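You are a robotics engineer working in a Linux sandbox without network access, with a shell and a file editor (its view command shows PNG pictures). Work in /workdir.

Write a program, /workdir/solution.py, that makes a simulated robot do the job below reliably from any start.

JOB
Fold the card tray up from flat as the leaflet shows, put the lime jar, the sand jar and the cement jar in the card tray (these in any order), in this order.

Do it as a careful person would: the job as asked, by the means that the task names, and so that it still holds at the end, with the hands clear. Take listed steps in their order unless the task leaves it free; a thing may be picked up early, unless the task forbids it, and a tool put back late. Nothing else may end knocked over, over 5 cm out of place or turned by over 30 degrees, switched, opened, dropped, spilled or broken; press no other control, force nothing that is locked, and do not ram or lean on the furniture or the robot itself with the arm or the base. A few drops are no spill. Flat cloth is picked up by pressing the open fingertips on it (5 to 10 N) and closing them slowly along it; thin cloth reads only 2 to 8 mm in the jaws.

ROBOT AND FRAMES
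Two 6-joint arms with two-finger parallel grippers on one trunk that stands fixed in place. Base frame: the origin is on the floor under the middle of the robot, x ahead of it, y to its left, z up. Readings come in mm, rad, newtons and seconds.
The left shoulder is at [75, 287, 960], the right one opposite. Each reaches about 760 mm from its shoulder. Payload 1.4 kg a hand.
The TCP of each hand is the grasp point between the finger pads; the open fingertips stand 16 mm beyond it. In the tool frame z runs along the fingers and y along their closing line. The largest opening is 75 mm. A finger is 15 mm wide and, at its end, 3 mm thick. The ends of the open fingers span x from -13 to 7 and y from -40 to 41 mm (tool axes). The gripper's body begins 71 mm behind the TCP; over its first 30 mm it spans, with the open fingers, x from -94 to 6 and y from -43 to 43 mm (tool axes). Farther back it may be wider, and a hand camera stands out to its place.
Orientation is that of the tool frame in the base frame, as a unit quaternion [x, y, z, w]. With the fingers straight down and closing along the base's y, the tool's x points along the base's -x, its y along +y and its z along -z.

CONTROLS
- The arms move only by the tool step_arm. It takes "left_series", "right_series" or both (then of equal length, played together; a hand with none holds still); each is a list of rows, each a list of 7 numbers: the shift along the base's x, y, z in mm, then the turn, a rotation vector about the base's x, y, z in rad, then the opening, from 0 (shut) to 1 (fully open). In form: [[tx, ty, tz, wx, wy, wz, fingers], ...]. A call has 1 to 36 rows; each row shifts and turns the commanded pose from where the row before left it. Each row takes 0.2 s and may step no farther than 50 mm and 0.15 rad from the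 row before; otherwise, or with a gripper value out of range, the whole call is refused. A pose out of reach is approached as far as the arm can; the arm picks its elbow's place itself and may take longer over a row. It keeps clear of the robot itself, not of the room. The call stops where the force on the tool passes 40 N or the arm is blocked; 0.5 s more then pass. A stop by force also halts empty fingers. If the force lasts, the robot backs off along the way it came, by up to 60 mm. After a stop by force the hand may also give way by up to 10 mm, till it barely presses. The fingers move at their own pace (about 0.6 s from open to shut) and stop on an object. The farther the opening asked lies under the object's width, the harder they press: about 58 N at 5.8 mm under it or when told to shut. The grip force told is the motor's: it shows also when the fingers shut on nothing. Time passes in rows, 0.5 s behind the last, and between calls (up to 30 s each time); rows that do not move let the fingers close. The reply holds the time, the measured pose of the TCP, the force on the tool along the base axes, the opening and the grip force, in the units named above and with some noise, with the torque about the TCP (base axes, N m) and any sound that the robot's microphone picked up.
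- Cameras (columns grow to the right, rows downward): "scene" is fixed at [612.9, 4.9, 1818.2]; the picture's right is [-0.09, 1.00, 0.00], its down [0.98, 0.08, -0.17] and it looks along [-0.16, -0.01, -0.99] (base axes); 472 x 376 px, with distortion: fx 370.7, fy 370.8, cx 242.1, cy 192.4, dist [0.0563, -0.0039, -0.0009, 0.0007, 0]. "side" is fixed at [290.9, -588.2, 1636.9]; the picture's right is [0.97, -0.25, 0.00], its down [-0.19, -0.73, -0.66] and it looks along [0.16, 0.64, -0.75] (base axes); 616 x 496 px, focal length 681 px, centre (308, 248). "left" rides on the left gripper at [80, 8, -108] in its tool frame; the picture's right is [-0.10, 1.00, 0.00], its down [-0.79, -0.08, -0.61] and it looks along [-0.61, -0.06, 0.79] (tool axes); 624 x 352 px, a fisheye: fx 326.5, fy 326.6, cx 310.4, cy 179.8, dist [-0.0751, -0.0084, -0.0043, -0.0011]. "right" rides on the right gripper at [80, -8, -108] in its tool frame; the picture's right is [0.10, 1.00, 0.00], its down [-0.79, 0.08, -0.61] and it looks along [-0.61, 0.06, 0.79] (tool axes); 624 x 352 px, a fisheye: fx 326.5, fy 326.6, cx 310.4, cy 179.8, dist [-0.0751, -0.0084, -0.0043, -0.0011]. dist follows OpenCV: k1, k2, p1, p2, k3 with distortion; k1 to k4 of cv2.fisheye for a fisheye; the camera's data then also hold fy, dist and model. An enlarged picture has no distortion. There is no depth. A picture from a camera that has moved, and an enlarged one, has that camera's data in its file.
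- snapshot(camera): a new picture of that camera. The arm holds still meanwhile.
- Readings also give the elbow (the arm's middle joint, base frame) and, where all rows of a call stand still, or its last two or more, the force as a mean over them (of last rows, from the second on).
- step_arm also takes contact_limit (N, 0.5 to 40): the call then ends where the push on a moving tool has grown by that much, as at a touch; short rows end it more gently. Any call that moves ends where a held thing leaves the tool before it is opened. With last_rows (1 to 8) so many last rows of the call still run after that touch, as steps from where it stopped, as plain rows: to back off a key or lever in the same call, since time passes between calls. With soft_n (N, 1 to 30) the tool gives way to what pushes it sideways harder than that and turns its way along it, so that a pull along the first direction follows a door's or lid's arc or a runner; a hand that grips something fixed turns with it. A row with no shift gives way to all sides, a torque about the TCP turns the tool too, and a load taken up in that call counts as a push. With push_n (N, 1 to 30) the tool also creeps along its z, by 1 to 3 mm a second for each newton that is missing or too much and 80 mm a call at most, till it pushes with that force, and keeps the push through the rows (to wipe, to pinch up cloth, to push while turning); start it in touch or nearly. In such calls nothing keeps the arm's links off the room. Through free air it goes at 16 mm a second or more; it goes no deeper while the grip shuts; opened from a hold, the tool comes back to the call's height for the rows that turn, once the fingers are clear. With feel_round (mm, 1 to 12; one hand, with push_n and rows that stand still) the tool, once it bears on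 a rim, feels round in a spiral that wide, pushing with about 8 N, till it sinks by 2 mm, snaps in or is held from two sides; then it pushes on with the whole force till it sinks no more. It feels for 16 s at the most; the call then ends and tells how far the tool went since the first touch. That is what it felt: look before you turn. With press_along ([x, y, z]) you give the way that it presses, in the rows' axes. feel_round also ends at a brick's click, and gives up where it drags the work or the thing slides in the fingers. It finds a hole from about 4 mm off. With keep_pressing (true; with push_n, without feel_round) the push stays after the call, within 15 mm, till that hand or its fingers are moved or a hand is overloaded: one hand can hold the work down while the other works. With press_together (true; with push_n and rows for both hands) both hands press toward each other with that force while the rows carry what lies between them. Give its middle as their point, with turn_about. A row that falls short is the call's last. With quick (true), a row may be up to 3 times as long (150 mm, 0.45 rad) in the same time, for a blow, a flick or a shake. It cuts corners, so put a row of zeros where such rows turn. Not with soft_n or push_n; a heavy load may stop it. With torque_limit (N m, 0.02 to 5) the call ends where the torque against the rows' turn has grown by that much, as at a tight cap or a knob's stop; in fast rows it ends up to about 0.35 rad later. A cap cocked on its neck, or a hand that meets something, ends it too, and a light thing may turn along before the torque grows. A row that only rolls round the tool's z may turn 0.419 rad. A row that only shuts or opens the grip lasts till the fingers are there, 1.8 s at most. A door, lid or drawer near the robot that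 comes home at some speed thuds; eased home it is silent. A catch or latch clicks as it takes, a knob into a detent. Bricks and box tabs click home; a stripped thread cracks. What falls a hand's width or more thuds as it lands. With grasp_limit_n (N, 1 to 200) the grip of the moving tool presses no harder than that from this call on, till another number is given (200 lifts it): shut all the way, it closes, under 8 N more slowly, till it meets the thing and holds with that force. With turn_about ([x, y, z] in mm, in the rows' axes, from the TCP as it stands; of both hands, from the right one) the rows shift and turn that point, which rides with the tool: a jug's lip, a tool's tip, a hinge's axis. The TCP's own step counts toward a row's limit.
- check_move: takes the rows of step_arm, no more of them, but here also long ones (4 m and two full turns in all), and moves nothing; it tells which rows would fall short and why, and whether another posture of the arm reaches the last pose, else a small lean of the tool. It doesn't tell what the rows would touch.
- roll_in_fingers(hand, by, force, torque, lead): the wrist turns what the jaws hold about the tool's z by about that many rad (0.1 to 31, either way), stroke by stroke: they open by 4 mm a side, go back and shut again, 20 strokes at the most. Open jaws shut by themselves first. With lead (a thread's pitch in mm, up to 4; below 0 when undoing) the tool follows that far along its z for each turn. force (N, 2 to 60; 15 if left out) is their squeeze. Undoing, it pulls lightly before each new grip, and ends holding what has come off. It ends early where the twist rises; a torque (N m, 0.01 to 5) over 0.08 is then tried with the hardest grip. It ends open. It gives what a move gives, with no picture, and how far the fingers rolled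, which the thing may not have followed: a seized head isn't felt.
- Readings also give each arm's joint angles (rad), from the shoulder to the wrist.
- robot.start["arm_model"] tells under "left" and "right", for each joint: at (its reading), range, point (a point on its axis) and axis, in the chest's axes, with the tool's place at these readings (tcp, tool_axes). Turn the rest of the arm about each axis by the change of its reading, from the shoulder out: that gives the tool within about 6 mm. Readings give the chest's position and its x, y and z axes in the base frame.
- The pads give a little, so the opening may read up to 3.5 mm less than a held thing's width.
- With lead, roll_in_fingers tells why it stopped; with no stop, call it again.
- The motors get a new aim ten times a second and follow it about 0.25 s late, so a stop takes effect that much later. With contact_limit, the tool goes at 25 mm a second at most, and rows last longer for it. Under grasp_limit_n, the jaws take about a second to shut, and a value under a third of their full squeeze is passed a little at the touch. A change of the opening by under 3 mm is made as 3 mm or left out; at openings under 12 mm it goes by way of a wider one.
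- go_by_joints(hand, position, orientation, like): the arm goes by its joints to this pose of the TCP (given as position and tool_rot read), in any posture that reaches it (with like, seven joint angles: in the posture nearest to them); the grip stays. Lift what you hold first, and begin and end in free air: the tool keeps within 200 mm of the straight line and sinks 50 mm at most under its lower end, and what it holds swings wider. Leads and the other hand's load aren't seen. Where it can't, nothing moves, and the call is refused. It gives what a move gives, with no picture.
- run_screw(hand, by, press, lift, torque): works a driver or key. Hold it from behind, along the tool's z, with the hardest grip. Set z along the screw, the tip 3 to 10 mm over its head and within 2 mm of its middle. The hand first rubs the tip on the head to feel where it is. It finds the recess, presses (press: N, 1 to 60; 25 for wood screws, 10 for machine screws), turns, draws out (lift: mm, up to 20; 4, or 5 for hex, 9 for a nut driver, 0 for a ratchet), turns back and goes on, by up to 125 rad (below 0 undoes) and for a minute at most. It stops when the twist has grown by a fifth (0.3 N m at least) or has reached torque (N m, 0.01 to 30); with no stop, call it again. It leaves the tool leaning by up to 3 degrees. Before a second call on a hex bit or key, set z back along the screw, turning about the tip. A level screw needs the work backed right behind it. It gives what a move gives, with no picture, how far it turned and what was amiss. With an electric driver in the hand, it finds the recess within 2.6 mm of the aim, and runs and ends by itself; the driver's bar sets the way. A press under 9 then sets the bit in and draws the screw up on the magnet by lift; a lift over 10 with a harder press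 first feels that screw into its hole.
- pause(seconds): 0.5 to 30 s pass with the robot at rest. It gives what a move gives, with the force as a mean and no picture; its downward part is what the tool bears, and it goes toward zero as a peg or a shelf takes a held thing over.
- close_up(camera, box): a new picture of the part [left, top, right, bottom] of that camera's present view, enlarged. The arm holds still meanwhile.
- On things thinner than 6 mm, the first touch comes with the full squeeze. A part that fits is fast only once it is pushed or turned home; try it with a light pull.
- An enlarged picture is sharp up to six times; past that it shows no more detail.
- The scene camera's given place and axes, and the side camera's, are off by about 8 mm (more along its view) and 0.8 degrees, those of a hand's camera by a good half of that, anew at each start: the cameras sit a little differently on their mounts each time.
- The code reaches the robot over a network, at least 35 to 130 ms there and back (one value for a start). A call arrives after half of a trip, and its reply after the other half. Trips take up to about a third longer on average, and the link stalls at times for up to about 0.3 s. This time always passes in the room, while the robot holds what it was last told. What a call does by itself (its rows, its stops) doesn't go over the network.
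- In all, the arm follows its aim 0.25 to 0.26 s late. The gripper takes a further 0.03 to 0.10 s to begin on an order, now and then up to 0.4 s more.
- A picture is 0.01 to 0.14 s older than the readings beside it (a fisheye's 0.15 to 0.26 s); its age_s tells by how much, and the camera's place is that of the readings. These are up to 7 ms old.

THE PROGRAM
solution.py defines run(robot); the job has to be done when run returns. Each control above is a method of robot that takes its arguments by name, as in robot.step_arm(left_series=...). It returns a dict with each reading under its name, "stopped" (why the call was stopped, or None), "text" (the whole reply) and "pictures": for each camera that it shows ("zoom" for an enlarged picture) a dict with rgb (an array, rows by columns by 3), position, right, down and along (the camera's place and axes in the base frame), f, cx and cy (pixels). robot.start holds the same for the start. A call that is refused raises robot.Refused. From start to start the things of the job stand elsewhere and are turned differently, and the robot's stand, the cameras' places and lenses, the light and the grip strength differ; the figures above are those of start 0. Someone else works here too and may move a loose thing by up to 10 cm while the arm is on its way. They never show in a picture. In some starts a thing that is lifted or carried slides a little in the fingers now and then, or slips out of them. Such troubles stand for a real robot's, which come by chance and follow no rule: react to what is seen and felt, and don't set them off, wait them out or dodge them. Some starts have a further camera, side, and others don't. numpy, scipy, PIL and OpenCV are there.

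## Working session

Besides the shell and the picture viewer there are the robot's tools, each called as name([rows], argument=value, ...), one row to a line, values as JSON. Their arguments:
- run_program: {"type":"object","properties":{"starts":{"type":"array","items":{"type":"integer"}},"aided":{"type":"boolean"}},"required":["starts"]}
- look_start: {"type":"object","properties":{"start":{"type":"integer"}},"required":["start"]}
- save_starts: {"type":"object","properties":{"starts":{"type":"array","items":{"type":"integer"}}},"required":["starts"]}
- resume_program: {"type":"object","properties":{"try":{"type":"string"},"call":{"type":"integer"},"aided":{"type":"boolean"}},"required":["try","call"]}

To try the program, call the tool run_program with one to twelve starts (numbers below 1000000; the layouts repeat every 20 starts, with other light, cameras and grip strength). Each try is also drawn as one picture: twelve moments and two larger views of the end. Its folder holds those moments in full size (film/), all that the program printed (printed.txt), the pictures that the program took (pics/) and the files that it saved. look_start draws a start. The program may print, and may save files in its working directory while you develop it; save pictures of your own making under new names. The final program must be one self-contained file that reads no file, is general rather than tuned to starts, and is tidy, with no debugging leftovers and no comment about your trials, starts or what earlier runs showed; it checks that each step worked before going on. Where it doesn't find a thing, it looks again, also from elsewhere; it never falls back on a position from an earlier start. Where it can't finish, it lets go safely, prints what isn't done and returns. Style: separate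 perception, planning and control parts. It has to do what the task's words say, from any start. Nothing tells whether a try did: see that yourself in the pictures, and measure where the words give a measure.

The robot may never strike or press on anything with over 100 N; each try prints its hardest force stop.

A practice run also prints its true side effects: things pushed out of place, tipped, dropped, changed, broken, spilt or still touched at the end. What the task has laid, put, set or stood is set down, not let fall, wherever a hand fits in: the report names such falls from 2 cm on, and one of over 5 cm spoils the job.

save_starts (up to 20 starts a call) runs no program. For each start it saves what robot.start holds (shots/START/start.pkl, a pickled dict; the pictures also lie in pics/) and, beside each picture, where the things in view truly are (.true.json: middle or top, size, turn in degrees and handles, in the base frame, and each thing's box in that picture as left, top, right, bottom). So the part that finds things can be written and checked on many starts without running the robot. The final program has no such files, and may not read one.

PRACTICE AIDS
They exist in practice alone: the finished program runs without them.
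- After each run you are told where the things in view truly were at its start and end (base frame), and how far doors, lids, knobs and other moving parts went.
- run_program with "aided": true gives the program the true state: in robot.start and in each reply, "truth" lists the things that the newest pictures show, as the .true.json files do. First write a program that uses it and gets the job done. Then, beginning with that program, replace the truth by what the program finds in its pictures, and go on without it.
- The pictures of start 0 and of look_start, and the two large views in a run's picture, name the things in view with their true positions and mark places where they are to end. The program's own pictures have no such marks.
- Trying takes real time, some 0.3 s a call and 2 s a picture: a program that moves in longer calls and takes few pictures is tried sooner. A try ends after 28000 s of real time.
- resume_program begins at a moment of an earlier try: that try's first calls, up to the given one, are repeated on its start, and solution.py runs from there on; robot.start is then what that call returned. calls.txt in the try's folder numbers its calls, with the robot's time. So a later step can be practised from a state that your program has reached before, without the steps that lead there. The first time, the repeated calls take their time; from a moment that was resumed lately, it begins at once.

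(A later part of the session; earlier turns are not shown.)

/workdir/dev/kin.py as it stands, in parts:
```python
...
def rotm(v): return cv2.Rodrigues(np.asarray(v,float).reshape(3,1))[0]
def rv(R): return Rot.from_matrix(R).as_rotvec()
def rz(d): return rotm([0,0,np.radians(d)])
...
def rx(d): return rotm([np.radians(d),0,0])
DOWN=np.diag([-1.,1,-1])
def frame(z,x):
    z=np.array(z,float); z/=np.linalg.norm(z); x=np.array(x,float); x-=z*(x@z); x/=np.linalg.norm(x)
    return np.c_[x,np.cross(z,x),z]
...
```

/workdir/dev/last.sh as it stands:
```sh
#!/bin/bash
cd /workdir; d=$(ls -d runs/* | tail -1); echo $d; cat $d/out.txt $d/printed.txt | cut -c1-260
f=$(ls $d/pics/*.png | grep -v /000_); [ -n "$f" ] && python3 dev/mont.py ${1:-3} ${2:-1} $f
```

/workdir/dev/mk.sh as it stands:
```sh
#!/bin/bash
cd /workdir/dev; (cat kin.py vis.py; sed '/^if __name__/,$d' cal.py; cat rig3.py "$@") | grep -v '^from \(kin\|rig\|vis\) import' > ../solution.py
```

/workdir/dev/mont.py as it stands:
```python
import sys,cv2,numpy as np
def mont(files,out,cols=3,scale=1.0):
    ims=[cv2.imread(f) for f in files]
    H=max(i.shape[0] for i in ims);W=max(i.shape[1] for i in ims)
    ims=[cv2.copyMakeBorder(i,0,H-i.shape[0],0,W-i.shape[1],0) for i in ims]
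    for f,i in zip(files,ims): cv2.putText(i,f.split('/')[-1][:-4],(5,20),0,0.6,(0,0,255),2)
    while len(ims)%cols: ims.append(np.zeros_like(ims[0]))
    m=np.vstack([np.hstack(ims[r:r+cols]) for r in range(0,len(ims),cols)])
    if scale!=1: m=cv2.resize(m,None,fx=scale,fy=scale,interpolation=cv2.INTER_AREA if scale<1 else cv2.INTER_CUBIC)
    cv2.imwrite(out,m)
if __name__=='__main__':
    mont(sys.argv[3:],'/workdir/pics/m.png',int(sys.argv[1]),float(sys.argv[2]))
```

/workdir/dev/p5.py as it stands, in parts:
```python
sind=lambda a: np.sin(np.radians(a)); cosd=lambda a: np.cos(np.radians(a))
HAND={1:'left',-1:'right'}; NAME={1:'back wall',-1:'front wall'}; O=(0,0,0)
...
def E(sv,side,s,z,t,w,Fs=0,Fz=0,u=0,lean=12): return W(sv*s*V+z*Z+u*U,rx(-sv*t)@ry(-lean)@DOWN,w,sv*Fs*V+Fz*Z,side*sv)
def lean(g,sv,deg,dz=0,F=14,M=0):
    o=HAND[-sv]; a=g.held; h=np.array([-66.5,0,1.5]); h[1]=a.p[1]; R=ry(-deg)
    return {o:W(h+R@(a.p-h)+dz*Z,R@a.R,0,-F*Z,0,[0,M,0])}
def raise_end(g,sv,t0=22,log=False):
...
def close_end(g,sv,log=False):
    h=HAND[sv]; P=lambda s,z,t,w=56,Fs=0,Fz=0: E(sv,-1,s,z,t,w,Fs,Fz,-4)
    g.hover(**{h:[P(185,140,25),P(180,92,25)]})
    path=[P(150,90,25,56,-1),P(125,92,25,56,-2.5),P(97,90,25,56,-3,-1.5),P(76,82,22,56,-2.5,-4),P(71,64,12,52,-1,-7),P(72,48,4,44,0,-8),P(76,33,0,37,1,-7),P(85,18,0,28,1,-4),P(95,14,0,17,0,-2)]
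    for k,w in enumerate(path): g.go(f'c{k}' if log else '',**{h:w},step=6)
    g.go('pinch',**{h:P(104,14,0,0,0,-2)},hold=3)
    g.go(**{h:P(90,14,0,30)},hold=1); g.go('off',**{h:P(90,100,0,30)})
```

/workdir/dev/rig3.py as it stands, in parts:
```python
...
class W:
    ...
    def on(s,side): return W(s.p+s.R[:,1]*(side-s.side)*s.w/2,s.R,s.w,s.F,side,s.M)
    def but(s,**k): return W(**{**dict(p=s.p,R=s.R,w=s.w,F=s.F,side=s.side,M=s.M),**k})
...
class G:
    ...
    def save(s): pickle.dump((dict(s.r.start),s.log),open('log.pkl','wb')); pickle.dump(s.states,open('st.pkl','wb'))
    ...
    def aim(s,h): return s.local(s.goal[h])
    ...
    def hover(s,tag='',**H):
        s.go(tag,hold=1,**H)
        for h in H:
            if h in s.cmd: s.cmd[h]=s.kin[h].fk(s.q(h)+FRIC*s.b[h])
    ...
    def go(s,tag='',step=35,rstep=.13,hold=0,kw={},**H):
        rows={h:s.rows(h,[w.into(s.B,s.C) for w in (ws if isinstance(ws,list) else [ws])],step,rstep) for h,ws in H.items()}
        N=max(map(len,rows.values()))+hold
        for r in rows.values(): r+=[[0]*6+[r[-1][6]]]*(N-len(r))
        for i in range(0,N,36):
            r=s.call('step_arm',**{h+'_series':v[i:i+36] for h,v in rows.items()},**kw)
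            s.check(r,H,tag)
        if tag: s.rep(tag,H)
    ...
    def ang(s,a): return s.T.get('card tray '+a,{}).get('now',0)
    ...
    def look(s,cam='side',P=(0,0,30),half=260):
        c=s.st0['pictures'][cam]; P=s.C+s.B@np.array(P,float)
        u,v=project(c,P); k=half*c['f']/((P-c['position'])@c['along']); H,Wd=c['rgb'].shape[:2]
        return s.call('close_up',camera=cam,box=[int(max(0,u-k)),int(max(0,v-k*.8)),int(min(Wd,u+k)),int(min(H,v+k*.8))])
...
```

```bash
cd /workdir; bash dev/last.sh | grep -v ' rel \| press '
```

```text
runs/052_start8
5 close t -1.8 th 0.1 A 74.0,3.0 h0 -0.3 w 54.0 G 9 F -0,-17 x 366 tilt 0 time 11.0
6    lift t 30.6 th 32.6 A 69.0,4.7 h0 0.2 w 53.6 G 8 F -4,-13 x 366 tilt 0 time 16.0
13 close t -2.0 th 12.8 A 71.0,2.8 h0 12.8 w 54.6 G 12 F 1,-16 x 365 tilt 0 time 28.6
14    lift t 38.5 th 54.5 A 69.3,6.4 h0 13.7 w 51.9 G 11 F -2,-13 x 364 tilt 0 time 34.6
21 close t -2.1 th 27.4 A 70.5,3.2 h0 26.2 w 49.1 G 13 F 4,-17 x 366 tilt 0 time 47.0
22    lift t 38.2 th 72.8 A 67.4,6.6 h0 29.2 w 43.8 G 12 F 1,-14 x 366 tilt 0 time 53.0
31 shut t -6.2 th 81.5 A 69.2,3.3 h0 55.4 w 2.4 G 31 F -2,-19 x 368 tilt 0 time 69.0
33 set  l [65,-2,8] d[-1,-2,5] F[-3,3,-10] w3/32 | tray [-3, 1, 3] yaw 0 tilt 1 F=2 B=110
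35 loose  l [69,0,4] d[-3,0,1] F[6,-1,-3] w36/0 | tray [-6, 0, 1] yaw -1 tilt 0 B=58
36 up  l [76,-1,26] d[0,-1,1] F[0,1,0] w36/0 | tray [0, 0, 1] yaw -1 tilt 0 B=58
38 pinch  l [66,0,29] d[-4,0,4] F[0,0,-1] w3/17 | tray [-5, 1, 1] yaw -1 tilt 0 B=81
39 moved  l [122,1,29] d[-6,0,3] F[2,0,0] w3/18 | tray [51, 1, 2] yaw -1 tilt 0 B=80
40 over  l [52,0,26] d[-2,0,4] F[2,1,-8] w3/17 | tray [-2, 1, 1] yaw -1 tilt 0 B=122
41 over  l [50,-1,21] d[1,-1,4] F[2,0,-11] w3/18 | tray [2, 1, 1] yaw -1 tilt 0 B=137 rbe=-3 lbe=-3
42 over  l [48,-2,19] d[1,-2,3] F[0,1,-10] w3/18 | tray [2, 1, 1] yaw -1 tilt 0 B=142 rbe=-10 lbe=-10
43 over  l [47,-3,18] d[1,-3,4] F[-1,1,-9] w3/20 | tray [2, 1, 1] yaw -1 tilt 0 B=146 rbe=-20 lbe=-20
44 over  l [46,-3,15] d[1,-3,3] F[-2,2,-11] w3/50 | tray [2, 1, 2] yaw -1 tilt 0 B=152 rbe=-37 lbe=-37
45 back  l [71,0,30] d[4,0,4] F[7,-2,-2] w2/50 | tray [5, 0, 2] yaw 0 tilt 0 B=91 rbe=-16 lbe=-16
46 moved  l [61,8,31] d[4,-1,4] F[-7,1,1] w2/50 | tray [-6, 8, 2] yaw -1 tilt 0 B=91 rbe=-16 lbe=-16
48 off  l [56,10,127] d[0,1,0] F[3,0,2] w40/0 | tray [-7, 9, 1] yaw -1 tilt 0 B=87 rbe=-16 lbe=-16
51 close t -3.1 th 0.8 A 65.8,2.0 h0 2.9 w 57.3 G 12 F 3,-20 x 410 tilt 0 time 114.6
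52    lift t 30.3 th 34.0 A 65.7,3.7 h0 1.0 w 54.5 G 8 F -7,-16 x 410 tilt 0 time 119.6
59 close t -3.0 th 12.8 A 65.1,2.0 h0 14.9 w 56.3 G 13 F 1,-20 x 408 tilt 0 time 132.2
60    lift t 38.5 th 55.2 A 65.2,4.1 h0 13.5 w 52.7 G 10 F -4,-12 x 408 tilt 0 time 138.3
67   l [-57,-2,7] d[10,-2,4] F[0,1,-2] w62/0 | tray [-1, 1, 1] yaw -1 tilt 0 F=27 B=87 rbe=-16 lbe=-16
STOP stopped in row 3 (left hand): the force on the tool passed its limit at 40 N (the readings []
68 rec  l [-98,1,9] d[-4,0,-2] F[0,1,2] w70/0 | tray [-1, 1, 1] yaw -1 tilt 0 F=27 B=87 rbe=-16 lbe=-16
71 close t -3.4 th 33.5 A 64.0,2.6 h0 33.4 w 46.9 G 8 F -2,-20 x 403 tilt 0 time 157.3
72    lift t 33.5 th 117.7 A 64.6,4.0 h0 54.2 w 3.1 G 22 F -4,-11 x 404 tilt 2 time 163.3
81 shut t -4.6 th 85.5 A 62.7,2.5 h0 56.8 w 2.3 G 31 F 1,-19 x 398 tilt 0 time 180.1
83 set  l [-65,0,8] d[1,0,4] F[4,-1,-10] w3/32 | tray [1, 0, 4] yaw -1 tilt 2 F=110 B=86 rbe=-16 lbe=-16
85 loose  l [-68,-1,4] d[5,-1,1] F[-3,0,0] w36/0 | tray [0, 0, 1] yaw -1 tilt 0 F=66 B=86 rbe=-16 lbe=-16
86 up  l [-74,0,26] d[2,0,1] F[0,0,1] w36/0 | tray [0, 0, 1] yaw -1 tilt 0 F=66 B=86 rbe=-16 lbe=-16
88 pinch  l [-67,-2,26] d[3,-2,1] F[1,0,0] w2/50 | tray [3, -2, 2] yaw -2 tilt 0 F=81 B=86 rbe=-16 lbe=-16
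89 moved  l [-99,4,27] d[3,-2,1] F[-5,1,2] w2/49 | tray [-30, 6, 2] yaw -2 tilt 0 F=82 B=86 rbe=-16 lbe=-16
90 over  l [-57,-2,24] d[1,-2,0] F[2,-2,-10] w2/50 | tray [0, -1, 1] yaw -2 tilt 0 F=110 B=86 rbe=-16 lbe=-16
91 over  l [-57,-1,24] d[1,-1,0] F[-1,0,-9] w2/50 | tray [-1, -1, 1] yaw -2 tilt 0 F=112 B=86 rbe=-16 lbe=-16
92 over  l [-54,-1,22] d[1,-1,0] F[0,1,-10] w2/50 | tray [-1, -1, 1] yaw -2 tilt 0 F=118 B=86 rbe=-16 lbe=-16
93 over  l [-61,0,21] d[-8,0,-1] F[-1,0,-9] w2/50 | tray [-11, 1, 1] yaw -1 tilt 0 F=126 B=86 rbe=-16 lbe=-16
94 over  l [-60,0,19] d[-9,0,-1] F[0,-1,-8] w2/50 | tray [-11, 1, 1] yaw -1 tilt 0 F=133 B=86 rbe=-16 lbe=-16
95 back  l [-77,1,27] d[-11,1,1] F[-3,1,-2] w2/50 | tray [-13, 4, 1] yaw -1 tilt 0 F=93 B=86 rbe=-16 lbe=-16
96 moved  l [-77,2,27] d[-10,2,0] F[0,0,-1] w2/50 | tray [-13, 4, 1] yaw -1 tilt 0 F=93 B=86 rbe=-16 lbe=-16
98 off  l [-69,-1,126] d[-2,-1,0] F[-1,1,1] w40/0 | tray [-7, 3, 2] yaw 0 tilt 0 F=75 B=86 rbe=-16 lbe=-16
105 grab  l [-66,80,8] d[0,0,-1] F[-3,-1,-11] w3/13 | tray [-4, 0, 2] yaw -1 tilt 0 F=90 B=86 rbe=-16 lbe=-16
107 ear  r [53,-100,33] d[16,-24,-1] F[4,9,0] w0/39 | tray [-9, 10, 2] yaw 0 tilt 0 F=92 B=97 rbe=25 lbe=-16?
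109 off  r [33,-129,105] d[2,-2,1] F[0,0,2] w0/38 | tray [-16, 7, 2] yaw -3 tilt 0 F=93 B=97? rbe=5 lbe=-16
111 ear  r [-35,-84,30] d[-2,-9,1] F[4,8,-2] w0/38 | tray [-7, 12, 2] yaw 2 tilt 0 F=92 B=87 rfe=122 rbe=5 lbe=-16?
113 off  r [-26,-128,98] d[0,0,-2] F[1,1,2] w0/38 | tray [-8, 12, 2] yaw 2 tilt 0 F=92 B=87? rfe=69 rbe=5 lbe=-16
116 lifted  l [-66,81,39] d[-1,2,-1] F[0,0,1] w3/12 | tray [0, 2, 21] yaw -1 tilt 13 F=63 B=87? rfe=69 rbe=5 lbe=-16
119 in  r [-25,-216,8] d[0,-1,-1] F[0,0,0] w75/0 | tray [0, 2, 21] yaw -1 tilt 13 F=63 B=87? rfe=69 rbe=5 lbe=-15
120 down  l [-67,80,9] d[-1,1,0] F[0,-1,-2] w3/13 r [-23,-215,11] d[2,0,-2] F[1,1,1] w75/0 | tray [1, 1, 8] yaw -1 tilt 3 F=75 B=87? rfe=69 rbe=5 lbe=-14 ro=2 rt=5 ri=4 lo=2
123 up  r [-10,-75,72] d[-2,3,-8] F[2,4,0] w50/0 | tray [-5, 3, 2] yaw -1 tilt 0 F=77 B=78 rfe=69 rbe=6 lbe=-14? rt=30 ri=3
124 held  r [-10,-75,72] d[-2,3,-8] F[0,1,0] w50/0 | tray [-5, 3, 2] yaw -1 tilt 0 F=77 B=78 rfe=69 rbe=6 lbe=-14? rt=30 ri=3
126 upright  l [-69,83,6] d[-5,4,-3] F[2,1,-12] w3/13 | tray [-5, 4, 2] yaw -1 tilt 0 F=90 B=78 rfe=69 rbe=6 lbe=-14 rt=30 ri=3
128 c0  r [-3,-146,93] d[1,4,3] F[4,5,1] w56/0 | tray [-5, 4, 1] yaw -1 tilt 0 F=90 B=78? rfe=69 rbe=6 lbe=-14 rt=30 ri=3
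129 c1  r [-3,-113,101] d[1,12,9] F[4,4,0] w56/0 | tray [-5, 4, 1] yaw -1 tilt 0 F=90 B=78? rfe=69 rbe=6 lbe=-14 rt=30 ri=3
130 c2  r [-6,-87,93] d[-2,10,3] F[2,3,0] w56/0 | tray [-5, 4, 1] yaw -1 tilt 0 F=90 B=78? rfe=69 rbe=6 lbe=-14 rt=30 ri=3
131 c3  r [-11,-78,69] d[-7,-2,-13] F[3,5,0] w56/0 | tray [-5, 4, 2] yaw -1 tilt 0 F=90 B=78 rfe=69 rbe=6 lbe=-14? rt=30 ri=3
132 c4  r [-16,-90,34] d[-12,-19,-30] F[3,4,-2] w53/0 | tray [-5, 4, 1] yaw -1 tilt 0 F=90 B=78 rfe=69 rbe=6 lbe=-14? rt=30 ri=3
133 c5  r [-16,-97,15] d[-12,-25,-33] F[0,2,-2] w44/0 | tray [-5, 4, 1] yaw -1 tilt 0 F=90 B=78 rfe=69 rbe=6 lbe=-14? rt=30 ri=3
134 c6  r [-14,-103,8] d[-10,-27,-25] F[4,6,-1] w36/0 | tray [-5, 4, 1] yaw -1 tilt 0 F=90 B=78 rfe=69 rbe=6 lbe=-14? rt=30 ri=3
135 c7  r [-12,-106,7] d[-8,-21,-11] F[-3,-6,-4] w28/0 | tray [-5, 4, 1] yaw -1 tilt 0 F=90 B=78 rfe=69 rbe=6 lbe=-14? rt=30 ri=3
136 c8  r [-8,-106,6] d[-4,-11,-8] F[1,0,0] w17/0 | tray [-5, 4, 2] yaw -1 tilt 0 F=90 B=78 rfe=72 rbe=6 lbe=-14? rt=30 ri=3
137 pinch  r [-4,-103,7] d[0,1,-7] F[-1,-3,1] w2/50 | tray [-5, 4, 2] yaw -1 tilt 0 F=90 B=78 rfe=88 rbe=6 lbe=-14? rt=30 ri=3
139 off  r [-3,-91,99] d[1,-1,-1] F[-3,-5,0] w30/0 | tray [-5, 4, 2] yaw -1 tilt 0 F=90 B=78? rfe=69 rbe=6 lbe=-14 rt=30 ri=3
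```

View /workdir/runs/052_start8/film.png

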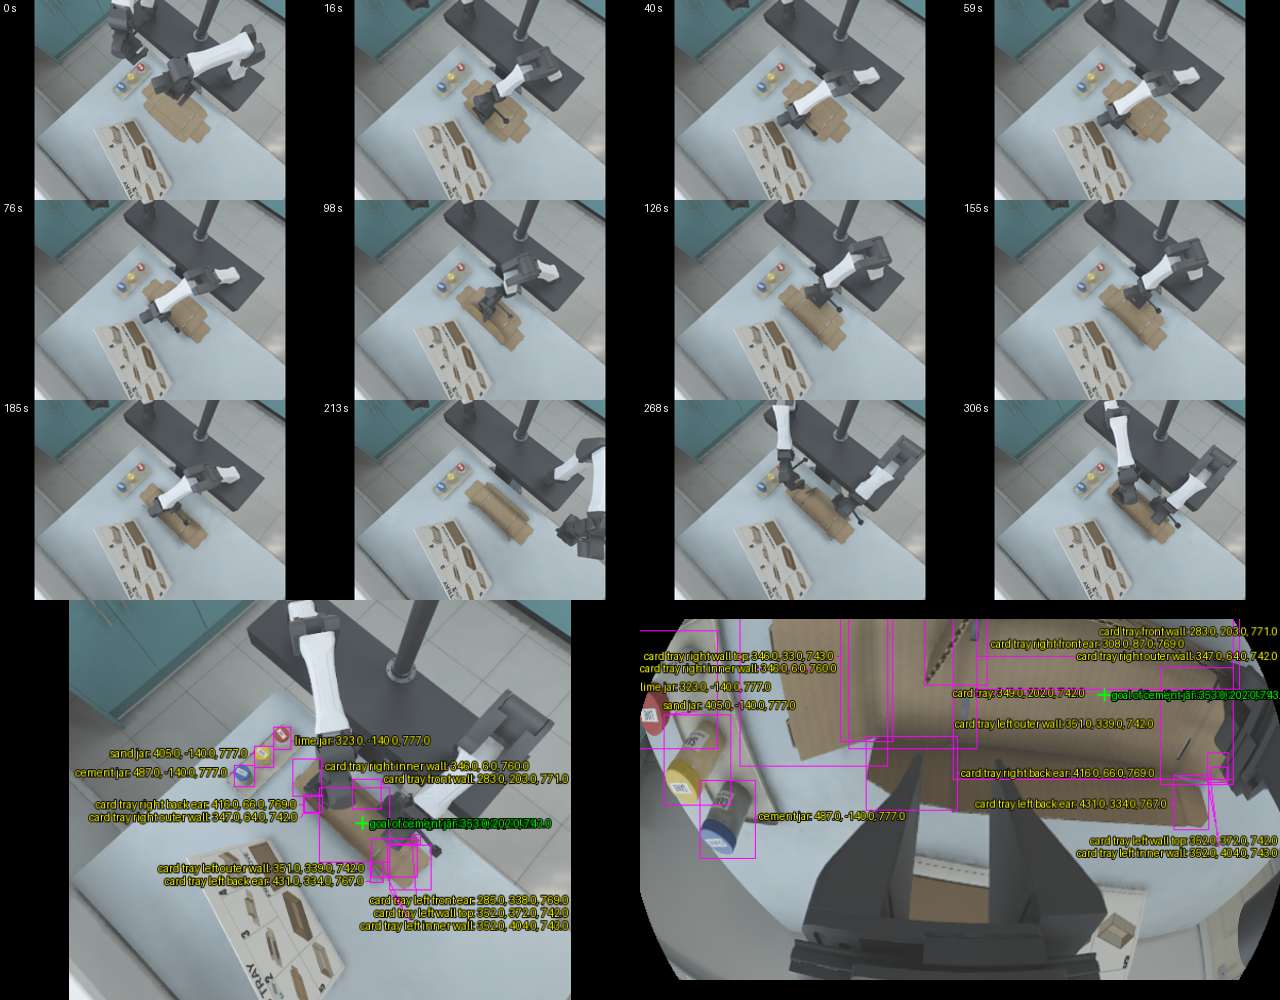

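```bash
cd /workdir; cat >> dev/p5.py <<'EOF'
def ear2(g,su,sv,top=148,a0=0,r=34,z=40):
    h=HAND[sv]; H=np.array([su*66.5,sv*105,z]); e=sv*V; n=-su*U; ax=np.cross(e,n)
    def P(a,w=0,M=0,dz=0):
        d=cosd(a)*e+sind(a)*n; return W(H+r*d+dz*Z,frame(-Z,su*d),w,O,0,M*ax)
    g.hover(**{h:[P(a0,70,0,70),P(a0,70,0,30)]})
    g.go(**{h:P(a0,70)},step=10)
    g.go('epinch',**{h:[P(a0,w) for w in (55,40,25,10,0)]},hold=3)
    g.go('ear',**{h:[P(a,0,.2) for a in np.linspace(a0+10,top,14)]},hold=4)
    g.go('eback',**{h:[P(a) for a in np.linspace(top-10,90,5)]},hold=1)
    g.go(**{h:P(90,20)},hold=2); g.go('eoff',**{h:P(90,20,0,50)})
EOF
cat > dev/e30.py <<'EOF'
@guard
def run(robot):
    g=G(robot,8)
    ear2(g,1,-1); ear2(g,-1,-1,a0=36)
    g.look()
    raise_end(g,-1); close_end(g,-1,log=True)
    g.look(); g.save()
EOF
bash dev/mk.sh p5.py e30.py; python3 dev/dry.py 8 052_start8:105; sed -n '103,107p' runs/052_start8/calls.txt | cut -c1-100
```

```text
   IK short right 8 [ 46.6  72.   14.2  88.   90.9 -36.6] [  54.9 -169.6  120. ]
   IK short right 17 [ 48.4  73.7  24.9  78.9  90.9 -40.8] [  66.5 -139.    60. ]
   IK short right 11 [ 48.4  75.9  24.9  78.   90.9 -40.7] [  66.5 -139.    40. ]
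   IK short right 11 [ 48.4  75.9  24.9  77.9  90.9 -35.8] [  63.5 -138.7   40. ]
   IK short right 11 [ 46.8  79.1  18.1  82.4  90.9 100.7] [ 46.1 -77.9  40. ]
   IK short right 13 [47.1 87.1  2.  88.  90.9 48. ] [  32.5 -105.    40. ]
   IK short right 14 [47.  84.4  2.  88.  90.9 48. ] [  32.5 -105.    65. ]
   IK short right 11 [47.1 78.5  7.6 88.  90.9 54.9] [  22.6 -108.4   92.5]
   IK short right 292 [ 51.4 118.    2.   88.   91.1 105.4] [ -46.5 -132.5   60. ]
   IK short right 274 [ 51.4 118.    2.   88.   91.1 105.4] [ -46.5 -132.5   40. ]
   IK short right 273 [ 51.2 118.    2.   88.   91.1 100.2] [ -44.3 -130.6   40. ]
   IK short right 287 [ 59.7 118.    2.   88.   91.1   7. ] [-46.1 -77.9  40. ]
   IK short right 278 [ 53.  118.    2.   88.   91.1  53.3] [ -32.5 -105.    40. ]
   IK short right 299 [ 53.  118.    2.   88.   91.1  53.2] [ -32.5 -105.    65. ]
   IK short right 322 [ 51.7 118.    2.   88.   90.5  52.1] [ -31.4 -133.1   91.4]
   IK short right 282 [ 40.  118.    2.   88.   82.4  43.7] [ -25.  -241.5   21. ]
   IK short right 275 [ 40.3 118.    2.   88.   81.9  44.2] [ -25.  -236.4    9. ]
   IK short right 287 [ 40.8 118.    2.   88.   78.5  46.2] [ -25. -215.   13.]
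   IK short right 289 [ 41.  118.    2.   88.   78.6  46.3] [ -25.  -214.2   15.7]
   IK short right 354 [ 46.5 118.    2.   88.   83.1  50.6] [ -14.2 -162.5   83.3]
   IK short right 377 [ 51.5 118.    2.   88.   85.4  55.3] [ -8.  -89.   87.5]
   IK short right 387 [ 40.9 118.    2.   88.   80.6  45.3] [  -6.7 -143.   167.8]
   IK short right 320 [ 37.5 118.    2.   88.   79.2  42.2] [  -4.  -175.    91.7]
   IK short right 326 [ 41.1 118.    2.   88.   80.7  45.6] [  -4.  -145.    90.4]
   IK short right 334 [ 43.9 118.    2.   88.   81.9  48.2] [  -4.  -119.4   91.6]
   IK short right 340 [ 46.8 118.    2.   88.   83.8  50.7] [ -4.  -91.8  88. ]
   IK short right 337 [ 49.6 118.    2.   88.   87.9  52.2] [ -4.  -74.8  77.5]
   IK short right 320 [ 52.5 118.    2.   88.   95.1  53.3] [ -4.  -71.3  58.7]
   IK short right 305 [ 54.2 118.    2.   88.   99.3  54.2] [ -4.  -73.3  43. ]
   IK short right 291 [ 54.6 118.    2.   88.  100.9  54.5] [ -4. -79.  28.]
   IK short right 280 [ 54.3 118.    2.   88.  100.9  54.1] [ -4. -90.  16.]
   IK short right 277 [ 54.1 118.    2.   88.  100.9  53.9] [ -4. -98.  14.]
   IK short right 277 [ 54.1 118.    2.   88.  100.9  53.9] [  -4.  -100.5   14. ]
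   IK short right 299 [ 54.  118.    2.   88.  100.9  53.9] [ -4.  -90.   42.7]
103 219.3 s step_arm
104 227.0 s step_arm
105 228.8 s step_arm
106 233.2 s step_arm
107 237.0 s step_arm
```

```bash
cd /workdir; cat >> dev/p5.py <<'EOF'
def brace(g,o,w):
    a=g.held; F=w.F*[1,1,0]; return a.but(F=a.F-F,M=a.M-np.cross(w.p-a.p,F)[2]/1000*Z)
def both(g,tag,h,ws,o=None,**k):
    o=o or {'left':'right','right':'left'}[h]; L=[]; a=g.aim(h); st=k.pop('step',8)
    for w in ws:
        a=a.on(w.side); d=rv(w.R@a.R.T); n=int(np.ceil(max(1,np.linalg.norm(w.p-a.p)/st,np.linalg.norm(d)/.1,np.linalg.norm(w.F-a.F)/2,abs(w.w-a.w)/6)))
        L+=[W(a.p+f*(w.p-a.p),rotm(d*f)@a.R,a.w+f*(w.w-a.w),a.F+f*(w.F-a.F),w.side) for f in np.arange(1,n+1)/n]; a=w
    g.go(tag,**{h:L,o:[brace(g,o,w) for w in L]},**k)
def ear3(g,su,sv,gap=26,t=22,z=32,r=42,log=False):
    h=HAND[sv]; R=rx(-sv*t)@rz(-sv*90)@DOWN; side=-np.sign(R[0,1]*su); g.held=g.aim(HAND[-sv])
    def P(u,s,w,a=0,N=0,dz=0): return W([su*u,sv*s,z+dz],R,w,N*(-su*cosd(a)*U-sv*sind(a)*V),side)
    def A(a): return P(66.5-r*sind(a)+9*cosd(a),105+r*cosd(a)+14,54,a,np.interp(a,[-20,0,90],[0,1.5,4]))
    g.hover(**{h:[A(-30).but(p=A(-30).p+80*Z),A(-30).but(p=A(-30).p+20*Z)]}); g.go(**{h:A(-30)})
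    for a in (0,20,40,60,75,90) if log else (): both(g,f'a{a}',h,[A(a)])
    if not log: both(g,'sweep',h,[A(a) for a in range(-15,91,15)])
    both(g,'in',h,[P(26,100,50,90,4),P(30,80,40,90,3.5)],hold=1)
    both(g,'sq',h,[P(68-gap,76,gap,90,1)],hold=4)
    both(g,'out',h,[P(26,80,50,90,1),P(26,132,54)]); g.go('eoff',**{h:P(26,135,54,dz=60)})
EOF
cat > dev/e30.py <<'EOF'
@guard
def run(robot):
    g=G(robot,8)
    ear3(g,1,-1,log=True); ear3(g,-1,-1,log=True)
    g.look(); g.save()
EOF
bash dev/mk.sh p5.py e30.py; python3 dev/dry.py 8 052_start8:105
```

```text
(no output)
```

resume_program(try="052_start8", call=105, aided=true)

```text
start 8: the program ran to its end; ended at 265 s after 25 calls; force stops 1, the hardest at 40 N; side effects: keep box is still touched; keep box front is still touched; picture: runs/053_start8/film.png
truly, at the start (base frame, mm): card tray middle [365.0, 180.0, 741.0], turned -90.0 degrees; lime jar middle [323.0, -140.0, 777.0], turned -90.0 degrees; card tray inside top [369.0, 180.0, 743.0], turned -90.0 degrees; sand jar middle [405.0, -140.0, 777.0], turned -90.0 degrees; cement jar middle [487.0, -140.0, 777.0], turned -90.0 degrees; jar tray middle [405.0, -140.0, 745.0], turned -90.0 degrees; card tray front wall middle [269.0, 180.0, 741.0], turned to 0.0 degrees (shut 90.0, open 0.0); card tray right inner wall middle [365.0, -22.0, 741.0], turned to 0.0 degrees (shut 90.0, open 0.0); card tray right front ear middle [271.0, 45.0, 741.0], turned to 0.0 degrees (shut 90.0, open 0.0); card tray right wall top middle [365.0, 10.0, 741.0], turned to 0.0 degrees (shut 90.0, open 0.0); card tray right outer wall middle [365.0, 42.0, 741.0], turned to 0.0 degrees (shut 90.0, open 0.0); card tray back wall middle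 [461.0, 180.0, 741.0], turned to 0.0 degrees (shut 90.0, open 0.0); card tray left front ear middle [271.0, 315.0, 741.0], turned to 0.0 degrees (shut 90.0, open 0.0); card tray left outer wall middle [365.0, 318.0, 741.0], turned to 0.0 degrees (shut 90.0, open 0.0); card tray right back ear middle [459.0, 45.0, 741.0], turned to 0.0 degrees (shut 90.0, open 0.0); card tray left wall top middle [365.0, 350.0, 741.0], turned to 0.0 degrees (shut 90.0, open 0.0)
truly, at the end (base frame, mm): card tray middle [346.0, 206.0, 742.0], turned -91.0 degrees; lime jar middle [323.0, -140.0, 777.0], turned -90.0 degrees; card tray inside top [350.0, 206.0, 743.0], turned -91.0 degrees; sand jar middle [405.0, -140.0, 777.0], turned -90.0 degrees; cement jar middle [487.0, -140.0, 777.0], turned -90.0 degrees; card tray left front ear middle [284.0, 342.0, 769.0], turned to -0.0 degrees (shut 90.0, open 0.0); card tray front wall middle [281.0, 207.0, 771.0], turned to 91.8 degrees (shut 90.0, open 0.0); card tray left outer wall middle [349.0, 343.0, 742.0], turned to 0.1 degrees (shut 90.0, open 0.0); card tray right front ear middle [308.0, 100.0, 768.0], turned to 86.1 degrees (shut 90.0, open 0.0); card tray left wall top middle [350.0, 376.0, 742.0], turned to 0.0 degrees (shut 90.0, open 0.0); card tray right outer wall middle [344.0, 68.0, 742.0], turned to 0.0 degrees (shut 90.0, open 0.0); card tray right wall top middle [343.0, 36.0, 742.0], turned to 0.0 degrees (shut 90.0, open 0.0); card tray right back ear middle [387.0, 97.0, 774.0], turned to 84.5 degrees (shut 90.0, open 0.0); card tray right inner wall middle [342.0, 4.0, 742.0], turned to -0.0 degrees (shut 90.0, open 0.0); card tray left inner wall middle [351.0, 408.0, 742.0], turned to -0.0 degrees (shut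 90.0, open 0.0); card tray left back ear middle [429.0, 338.0, 767.0], turned to -16.1 degrees (shut 90.0, open 0.0)
truly, parts that move: card tray front wall turns from 90 (shut) to 0 (open) degrees: 0 at the start, 0 to 132.8 on the way, 91.8 at the end; card tray right inner wall turns from 90 (shut) to 0 (open) degrees: 0 at the start, -0.1 to 0 on the way, -0 at the end; card tray right front ear turns from 90 (shut) to 0 (open) degrees: 0 at the start, 0 to 86.3 on the way, 86.1 at the end; card tray right wall top turns from 90 (shut) to 0 (open) degrees: 0 at the start, -0.1 to 0 on the way, 0 at the end; card tray right outer wall turns from 90 (shut) to 0 (open) degrees: 0 at the start, 0 to 0.7 on the way, 0 at the end; card tray back wall turns from 90 (shut) to 0 (open) degrees: 0 at the start, 0 to 151.8 on the way, 79.3 at the end; card tray left front ear turns from 90 (shut) to 0 (open) degrees: 0 at the start, 0 to 0.2 on the way, -0 at the end; card tray left outer wall turns from 90 (shut) to 0 (open) degrees: 0 at the start, 0 to 0.7 on the way, 0.1 at the end
```

```bash
cd /workdir; bash dev/last.sh | grep -v ' rel \| press '
```

```text
runs/053_start8
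resumed
3 a0  r [67,-162,31] d[-8,-1,-1] F[6,6,0] w54/0 l [-66,80,8] d[1,0,-1] F[-1,0,-6] w3/13 | tray [-4, 0, 2] yaw -1 tilt 0 F=90 B=86 rbe=4 lbe=-16
4 a20  r [52,-160,32] d[-9,-1,0] F[-5,-2,0] w54/0 l [-65,80,8] d[1,0,-1] F[0,0,-6] w3/13 | tray [-4, 0, 1] yaw -1 tilt 0 F=90 B=86? rbe=21 lbe=-16
5 a40  r [37,-149,33] d[-10,3,1] F[-7,-4,2] w54/0 l [-66,80,8] d[1,0,-1] F[1,0,-6] w3/12 | tray [-3, 1, 2] yaw 0 tilt 0 F=90 B=86? rbe=44 lbe=-16
6 a60  r [25,-130,34] d[-9,10,2] F[-3,-2,0] w54/0 l [-66,80,8] d[1,0,-1] F[0,-1,-6] w3/12 | tray [-2, 1, 1] yaw 0 tilt 0 F=90 B=90 rbe=70 lbe=-16?
7 a75  r [24,-113,38] d[-4,17,6] F[-1,0,-1] w54/0 l [-67,79,8] d[0,-1,-1] F[-1,-3,-8] w3/13 | tray [-2, 1, 1] yaw 0 tilt 0 F=90 B=86 rbe=92 lbe=-16?
8 a90  r [27,-99,41] d[2,20,9] F[5,5,-1] w54/0 l [-67,79,8] d[0,-1,-1] F[-2,-2,-6] w3/12 | tray [-4, 0, 2] yaw 0 tilt 0 F=89 B=82 rbe=112 lbe=-16?
9 in  r [33,-61,42] d[3,19,10] F[1,2,-1] w40/0 l [-67,79,8] d[0,-1,-1] F[-1,-3,-8] w3/13 | tray [-4, 0, 2] yaw -1 tilt 0 F=90 B=80 rbe=147 lbe=-16
10 sq  r [44,-63,40] d[2,13,8] F[1,1,0] w25/0 l [-67,79,8] d[-1,-1,-1] F[-1,0,-9] w3/12 | tray [-4, 0, 1] yaw -1 tilt 0 F=90 B=85 rbe=158 lbe=-16
11 out  r [26,-131,32] d[0,1,0] F[-6,-6,1] w53/0 l [-67,79,7] d[-1,-1,-2] F[-1,-1,-7] w3/12 | tray [-4, 0, 1] yaw -1 tilt 0 F=90 B=79 rbe=85 lbe=-16?
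12 eoff  r [26,-133,93] d[0,2,1] F[5,3,1] w53/0 | tray [-4, 0, 1] yaw -1 tilt 0 F=90 B=79? rbe=85 lbe=-16
15 a0  r [-72,-156,34] d[4,5,2] F[2,1,1] w52/0 l [-66,80,8] d[1,0,-1] F[-1,0,-8] w3/12 | tray [-5, 0, 2] yaw -1 tilt 0 F=90 B=79? rfe=9 rbe=85 lbe=-16
16 a20  r [-55,-154,35] d[5,4,3] F[3,3,0] w52/0 l [-67,79,8] d[0,-1,-1] F[-3,0,-7] w3/12 | tray [-4, 0, 2] yaw 0 tilt 0 F=90 B=79? rfe=29 rbe=85 lbe=-16
17 a40  r [-38,-141,38] d[9,10,6] F[3,1,-1] w52/0 l [-67,78,8] d[0,-2,-1] F[-2,0,-8] w3/13 | tray [-5, 0, 2] yaw 0 tilt 0 F=90 B=79? rfe=56 rbe=85 lbe=-16
18 a60  r [-23,-121,42] d[11,19,10] F[2,3,0] w53/0 l [-67,78,8] d[-1,-2,-1] F[-1,-3,-9] w3/13 | tray [-5, 0, 2] yaw -1 tilt 0 F=90 B=79? rfe=83 rbe=85 lbe=-16
19 a75  r [-19,-114,45] d[9,16,13] F[2,2,0] w53/0 l [-67,78,8] d[-1,-2,-1] F[-4,-2,-7] w3/13 | tray [-6, -1, 2] yaw -1 tilt 0 F=90 B=79? rfe=83 rbe=85 lbe=-16
20 a90  r [-21,-113,44] d[4,6,12] F[3,12,-4] w53/0 l [-68,79,7] d[-2,-1,-2] F[0,-2,-8] w3/13 | tray [-6, -1, 1] yaw -1 tilt 0 F=91 B=79? rfe=83 rbe=85 lbe=-16
21 in  r [-27,-108,45] d[3,-28,13] F[3,13,-8] w41/4 l [-70,85,7] d[-3,5,-2] F[-1,-5,-10] w3/13 | tray [-7, 6, 1] yaw 0 tilt 0 F=92 B=79? rfe=82 rbe=85 lbe=-16
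22 sq  r [-31,-104,48] d[11,-28,16] F[-1,8,-10] w26/1 l [-71,88,7] d[-5,8,-2] F[-1,-2,-8] w3/13 | tray [-8, 10, 1] yaw 0 tilt 0 F=92 B=79? rfe=84 rbe=84 lbe=-16
23 out  r [-25,-130,33] d[1,2,1] F[-2,-3,0] w53/0 l [-73,87,7] d[-7,7,-2] F[-2,-2,-8] w3/12 | tray [-12, 8, 2] yaw -1 tilt 0 F=92 B=79? rfe=86 rbe=84 lbe=-16
24 eoff  r [-26,-133,92] d[0,2,0] F[0,2,3] w53/0 | tray [-12, 8, 2] yaw -1 tilt 0 F=92 B=79? rfe=86 rbe=84 lbe=-16
```

```bash
cd /workdir; cat >> dev/p5.py <<'EOF'
def ear4(g,su,sv,top=152,t=22,z=32,log=False):
    h=HAND[sv]; R=rx(-sv*t)@rz(-sv*90)@DOWN; u0=66.5+45*cosd(g.ang(NAME[su]))
    def P(a,dz=0,N=1.2):
        r=np.interp(a,[50,90],[48,42]); off=np.interp(a,[70,110],[9.5,-9.5])
        return W([su*(u0-r*sind(a)+off),sv*(105+r*cosd(a)+17),z+dz],R,0,N*(-su*cosd(a)*U-sv*sind(a)*V))
    g.hover(**{h:[P(-35,80,0),P(-35,30,0)]})
    path=[P(-35,0,0)]+[P(a) for a in np.linspace(-15,top,12)]
    if log:
        for k in range(0,13,2): g.go(f'a{k}',**{h:path[max(0,k-1):k+1]},step=8)
    else: g.go('ear',**{h:path},step=8,hold=3)
    g.go('eoff',**{h:[P(top-25,0,0),P(top-50,0,0),P(top-75,5,0),P(top-75,50,0)]})
def upright(g,sv,t=22):
    h=HAND[sv]; R=rx(-sv*t)@rz(-sv*90)@DOWN
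    P=lambda u,z,F=0: W([u,sv*85,z],R,0,-F*U)
    g.hover(**{h:[P(100,130),P(100,75)]}); g.go(**{h:P(100,40)})
    g.go('push',**{h:P(74,40,1.5)},step=6,hold=3); g.go('pushed',**{h:[P(92,42),P(92,110)]})
def raise_end(g,sv,t0=22,log=False,L=6):
    h=HAND[sv]; o=HAND[-sv]; P=lambda s,z,t,Fs=0,Fz=0,w=75,u=-25: E(sv,1,s,z,t,w,Fs,Fz,u)
    g.go(**lean(g,sv,L,0,0)); g.go('lifted',**lean(g,sv,L,30,0),step=6)
    g.hover(**{h:[P(242,100,t0),P(242,25,t0)]})
    g.go(**{h:P(240,9,t0)},step=5)
    g.go('in',**{h:P(215,9,28)},step=4,hold=1)
    g.go('down',**lean(g,sv,L,0,0),**{h:[P(215,13,28,-1,.5)]},step=6); g.go(**lean(g,sv,L))
    path=[P(208,37,27,-1,.8),P(191,63,25,-1.3,.8,u=-20),P(167,82,25,-1.7,.6,u=-15),P(140,90,25,-2,u=-10),P(115,90,25,-2.5,u=-8),P(95,87,25,-2.5,-1,60,-8),P(78,80,25,-2,-3,50,-8)]
    if log:
        for k,w in enumerate(path): g.go(f'p{k}',**{h:w},step=3 if k<3 else 5)
    else: g.go(**{h:path[:3]},step=3); g.go('up',**{h:path[3:]},step=5)
    g.go('rel',**{h:[P(100,95,25,w=60,u=-8),P(135,100,25,u=-8),P(180,105,25,u=-8),P(190,150,25,u=-8)]},step=15)
    g.go('upright',**lean(g,sv,0,M=.1))
EOF
cat > dev/e30.py <<'EOF'
@guard
def run(robot):
    g=G(robot,8); g.held=g.aim('left'); g.go('lean',**lean(g,-1,6))
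    ear4(g,1,-1,log=True); ear4(g,-1,-1,log=True)
    raise_end(g,-1,log=True); upright(g,-1); close_end(g,-1,log=True)
    g.look(); g.save()
EOF
bash dev/mk.sh p5.py e30.py; python3 dev/dry.py 8 052_start8:105
```

```text
   IK short right 7 [ 43.9  71.9  11.3  78.5  75.  -28.3] [ 83.4 -95.9 135.5]
   IK short right 5 [ 44.6  79.3  17.6  66.6  75.4 -42. ] [100. -85.  40.]
   IK short right 10 [ 45.2  75.5  17.3  70.6  75.6 -41.5] [ 92. -85.  76.]
   IK short right 5 [ 44.4  75.   10.1  77.5  75.2 -35. ] [ 84.6 -92.7 112.3]
   IK short right 320 [ 37.5 118.    2.   88.   79.2  42.2] [  -4.  -175.    91.7]
   IK short right 326 [ 41.1 118.    2.   88.   80.7  45.6] [  -4.  -145.    90.4]
   IK short right 334 [ 43.9 118.    2.   88.   81.9  48.2] [  -4.  -119.4   91.6]
   IK short right 340 [ 46.8 118.    2.   88.   83.8  50.7] [ -4.  -91.8  88. ]
   IK short right 337 [ 49.6 118.    2.   88.   87.9  52.2] [ -4.  -74.8  77.5]
   IK short right 320 [ 52.5 118.    2.   88.   95.1  53.3] [ -4.  -71.3  58.7]
   IK short right 305 [ 54.2 118.    2.   88.   99.3  54.2] [ -4.  -73.3  43. ]
   IK short right 291 [ 54.6 118.    2.   88.  100.9  54.5] [ -4. -79.  28.]
   IK short right 280 [ 54.3 118.    2.   88.  100.9  54.1] [ -4. -90.  16.]
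   IK short right 277 [ 54.1 118.    2.   88.  100.9  53.9] [ -4. -98.  14.]
   IK short right 277 [ 54.1 118.    2.   88.  100.9  53.9] [  -4.  -100.5   14. ]
   IK short right 299 [ 54.  118.    2.   88.  100.9  53.9] [ -4.  -90.   42.7]
```

resume_program(try="052_start8", call=105, aided=true)

```text
start 8: the program ran to its end; ended at 303 s after 41 calls; force stops 1, the hardest at 50 N; side effects: keep box front is still touched; keep box right side is still touched; picture: runs/054_start8/film.png
truly, at the start (base frame, mm): card tray middle [365.0, 180.0, 741.0], turned -90.0 degrees; lime jar middle [323.0, -140.0, 777.0], turned -90.0 degrees; card tray inside top [369.0, 180.0, 743.0], turned -90.0 degrees; sand jar middle [405.0, -140.0, 777.0], turned -90.0 degrees; cement jar middle [487.0, -140.0, 777.0], turned -90.0 degrees; jar tray middle [405.0, -140.0, 745.0], turned -90.0 degrees; card tray front wall middle [269.0, 180.0, 741.0], turned to 0.0 degrees (shut 90.0, open 0.0); card tray right inner wall middle [365.0, -22.0, 741.0], turned to 0.0 degrees (shut 90.0, open 0.0); card tray right front ear middle [271.0, 45.0, 741.0], turned to 0.0 degrees (shut 90.0, open 0.0); card tray right wall top middle [365.0, 10.0, 741.0], turned to 0.0 degrees (shut 90.0, open 0.0); card tray right outer wall middle [365.0, 42.0, 741.0], turned to 0.0 degrees (shut 90.0, open 0.0); card tray back wall middle [461.0, 180.0, 741.0], turned to 0.0 degrees (shut 90.0, open 0.0); card tray left front ear middle [271.0, 315.0, 741.0], turned to 0.0 degrees (shut 90.0, open 0.0); card tray left outer wall middle [365.0, 318.0, 741.0], turned to 0.0 degrees (shut 90.0, open 0.0); card tray right back ear middle [459.0, 45.0, 741.0], turned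 to 0.0 degrees (shut 90.0, open 0.0); card tray left wall top middle [365.0, 350.0, 741.0], turned to 0.0 degrees (shut 90.0, open 0.0)
truly, at the end (base frame, mm): card tray middle [353.0, 200.0, 742.0], turned -91.0 degrees; lime jar middle [323.0, -140.0, 777.0], turned -90.0 degrees; card tray inside top [357.0, 200.0, 743.0], turned -91.0 degrees; sand jar middle [405.0, -140.0, 777.0], turned -90.0 degrees; cement jar middle [487.0, -140.0, 777.0], turned -90.0 degrees; card tray right back ear middle [391.0, 86.0, 771.0], turned to 73.8 degrees (shut 90.0, open 0.0); card tray right wall top middle [351.0, 30.0, 743.0], turned to 18.6 degrees (shut 90.0, open 0.0); card tray right outer wall middle [351.0, 63.0, 741.0], turned to -0.1 degrees (shut 90.0, open 0.0); card tray left front ear middle [288.0, 336.0, 769.0], turned to -0.0 degrees (shut 90.0, open 0.0); card tray right inner wall middle [350.0, 0.0, 753.0], turned to 1.0 degrees (shut 90.0, open 0.0); card tray front wall middle [287.0, 201.0, 771.0], turned to 90.1 degrees (shut 90.0, open 0.0); card tray left outer wall middle [355.0, 338.0, 742.0], turned to 0.4 degrees (shut 90.0, open 0.0); card tray right front ear middle [313.0, 86.0, 769.0], turned to 69.9 degrees (shut 90.0, open 0.0); card tray left wall top middle [355.0, 370.0, 742.0], turned to -0.0 degrees (shut 90.0, open 0.0); card tray left inner wall middle [356.0, 402.0, 742.0], turned to -0.0 degrees (shut 90.0, open 0.0); card tray left back ear middle [430.0, 333.0, 769.0], turned to -14.9 degrees (shut 90.0, open 0.0)
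truly, parts that move: card tray front wall turns from 90 (shut) to 0 (open) degrees: 0 at the start, 0 to 90.1 on the way, 90.1 at the end; card tray right inner wall turns from 90 (shut) to 0 (open) degrees: 0 at the start, -0.1 to 12 on the way, 1 at the end; card tray right front ear turns from 90 (shut) to 0 (open) degrees: 0 at the start, 0 to 139.1 on the way, 69.9 at the end; card tray right wall top turns from 90 (shut) to 0 (open) degrees: 0 at the start, -0.1 to 43.7 on the way, 18.6 at the end; card tray right outer wall turns from 90 (shut) to 0 (open) degrees: 0 at the start, -0.1 to 91.3 on the way, -0.1 at the end; card tray back wall turns from 90 (shut) to 0 (open) degrees: 0 at the start, 0 to 89.2 on the way, 86.7 at the end; card tray left front ear turns from 90 (shut) to 0 (open) degrees: 0 at the start, 0 to 0 on the way, -0 at the end; card tray left outer wall turns from 90 (shut) to 0 (open) degrees: 0 at the start, 0 to 0.5 on the way, 0.4 at the end
```

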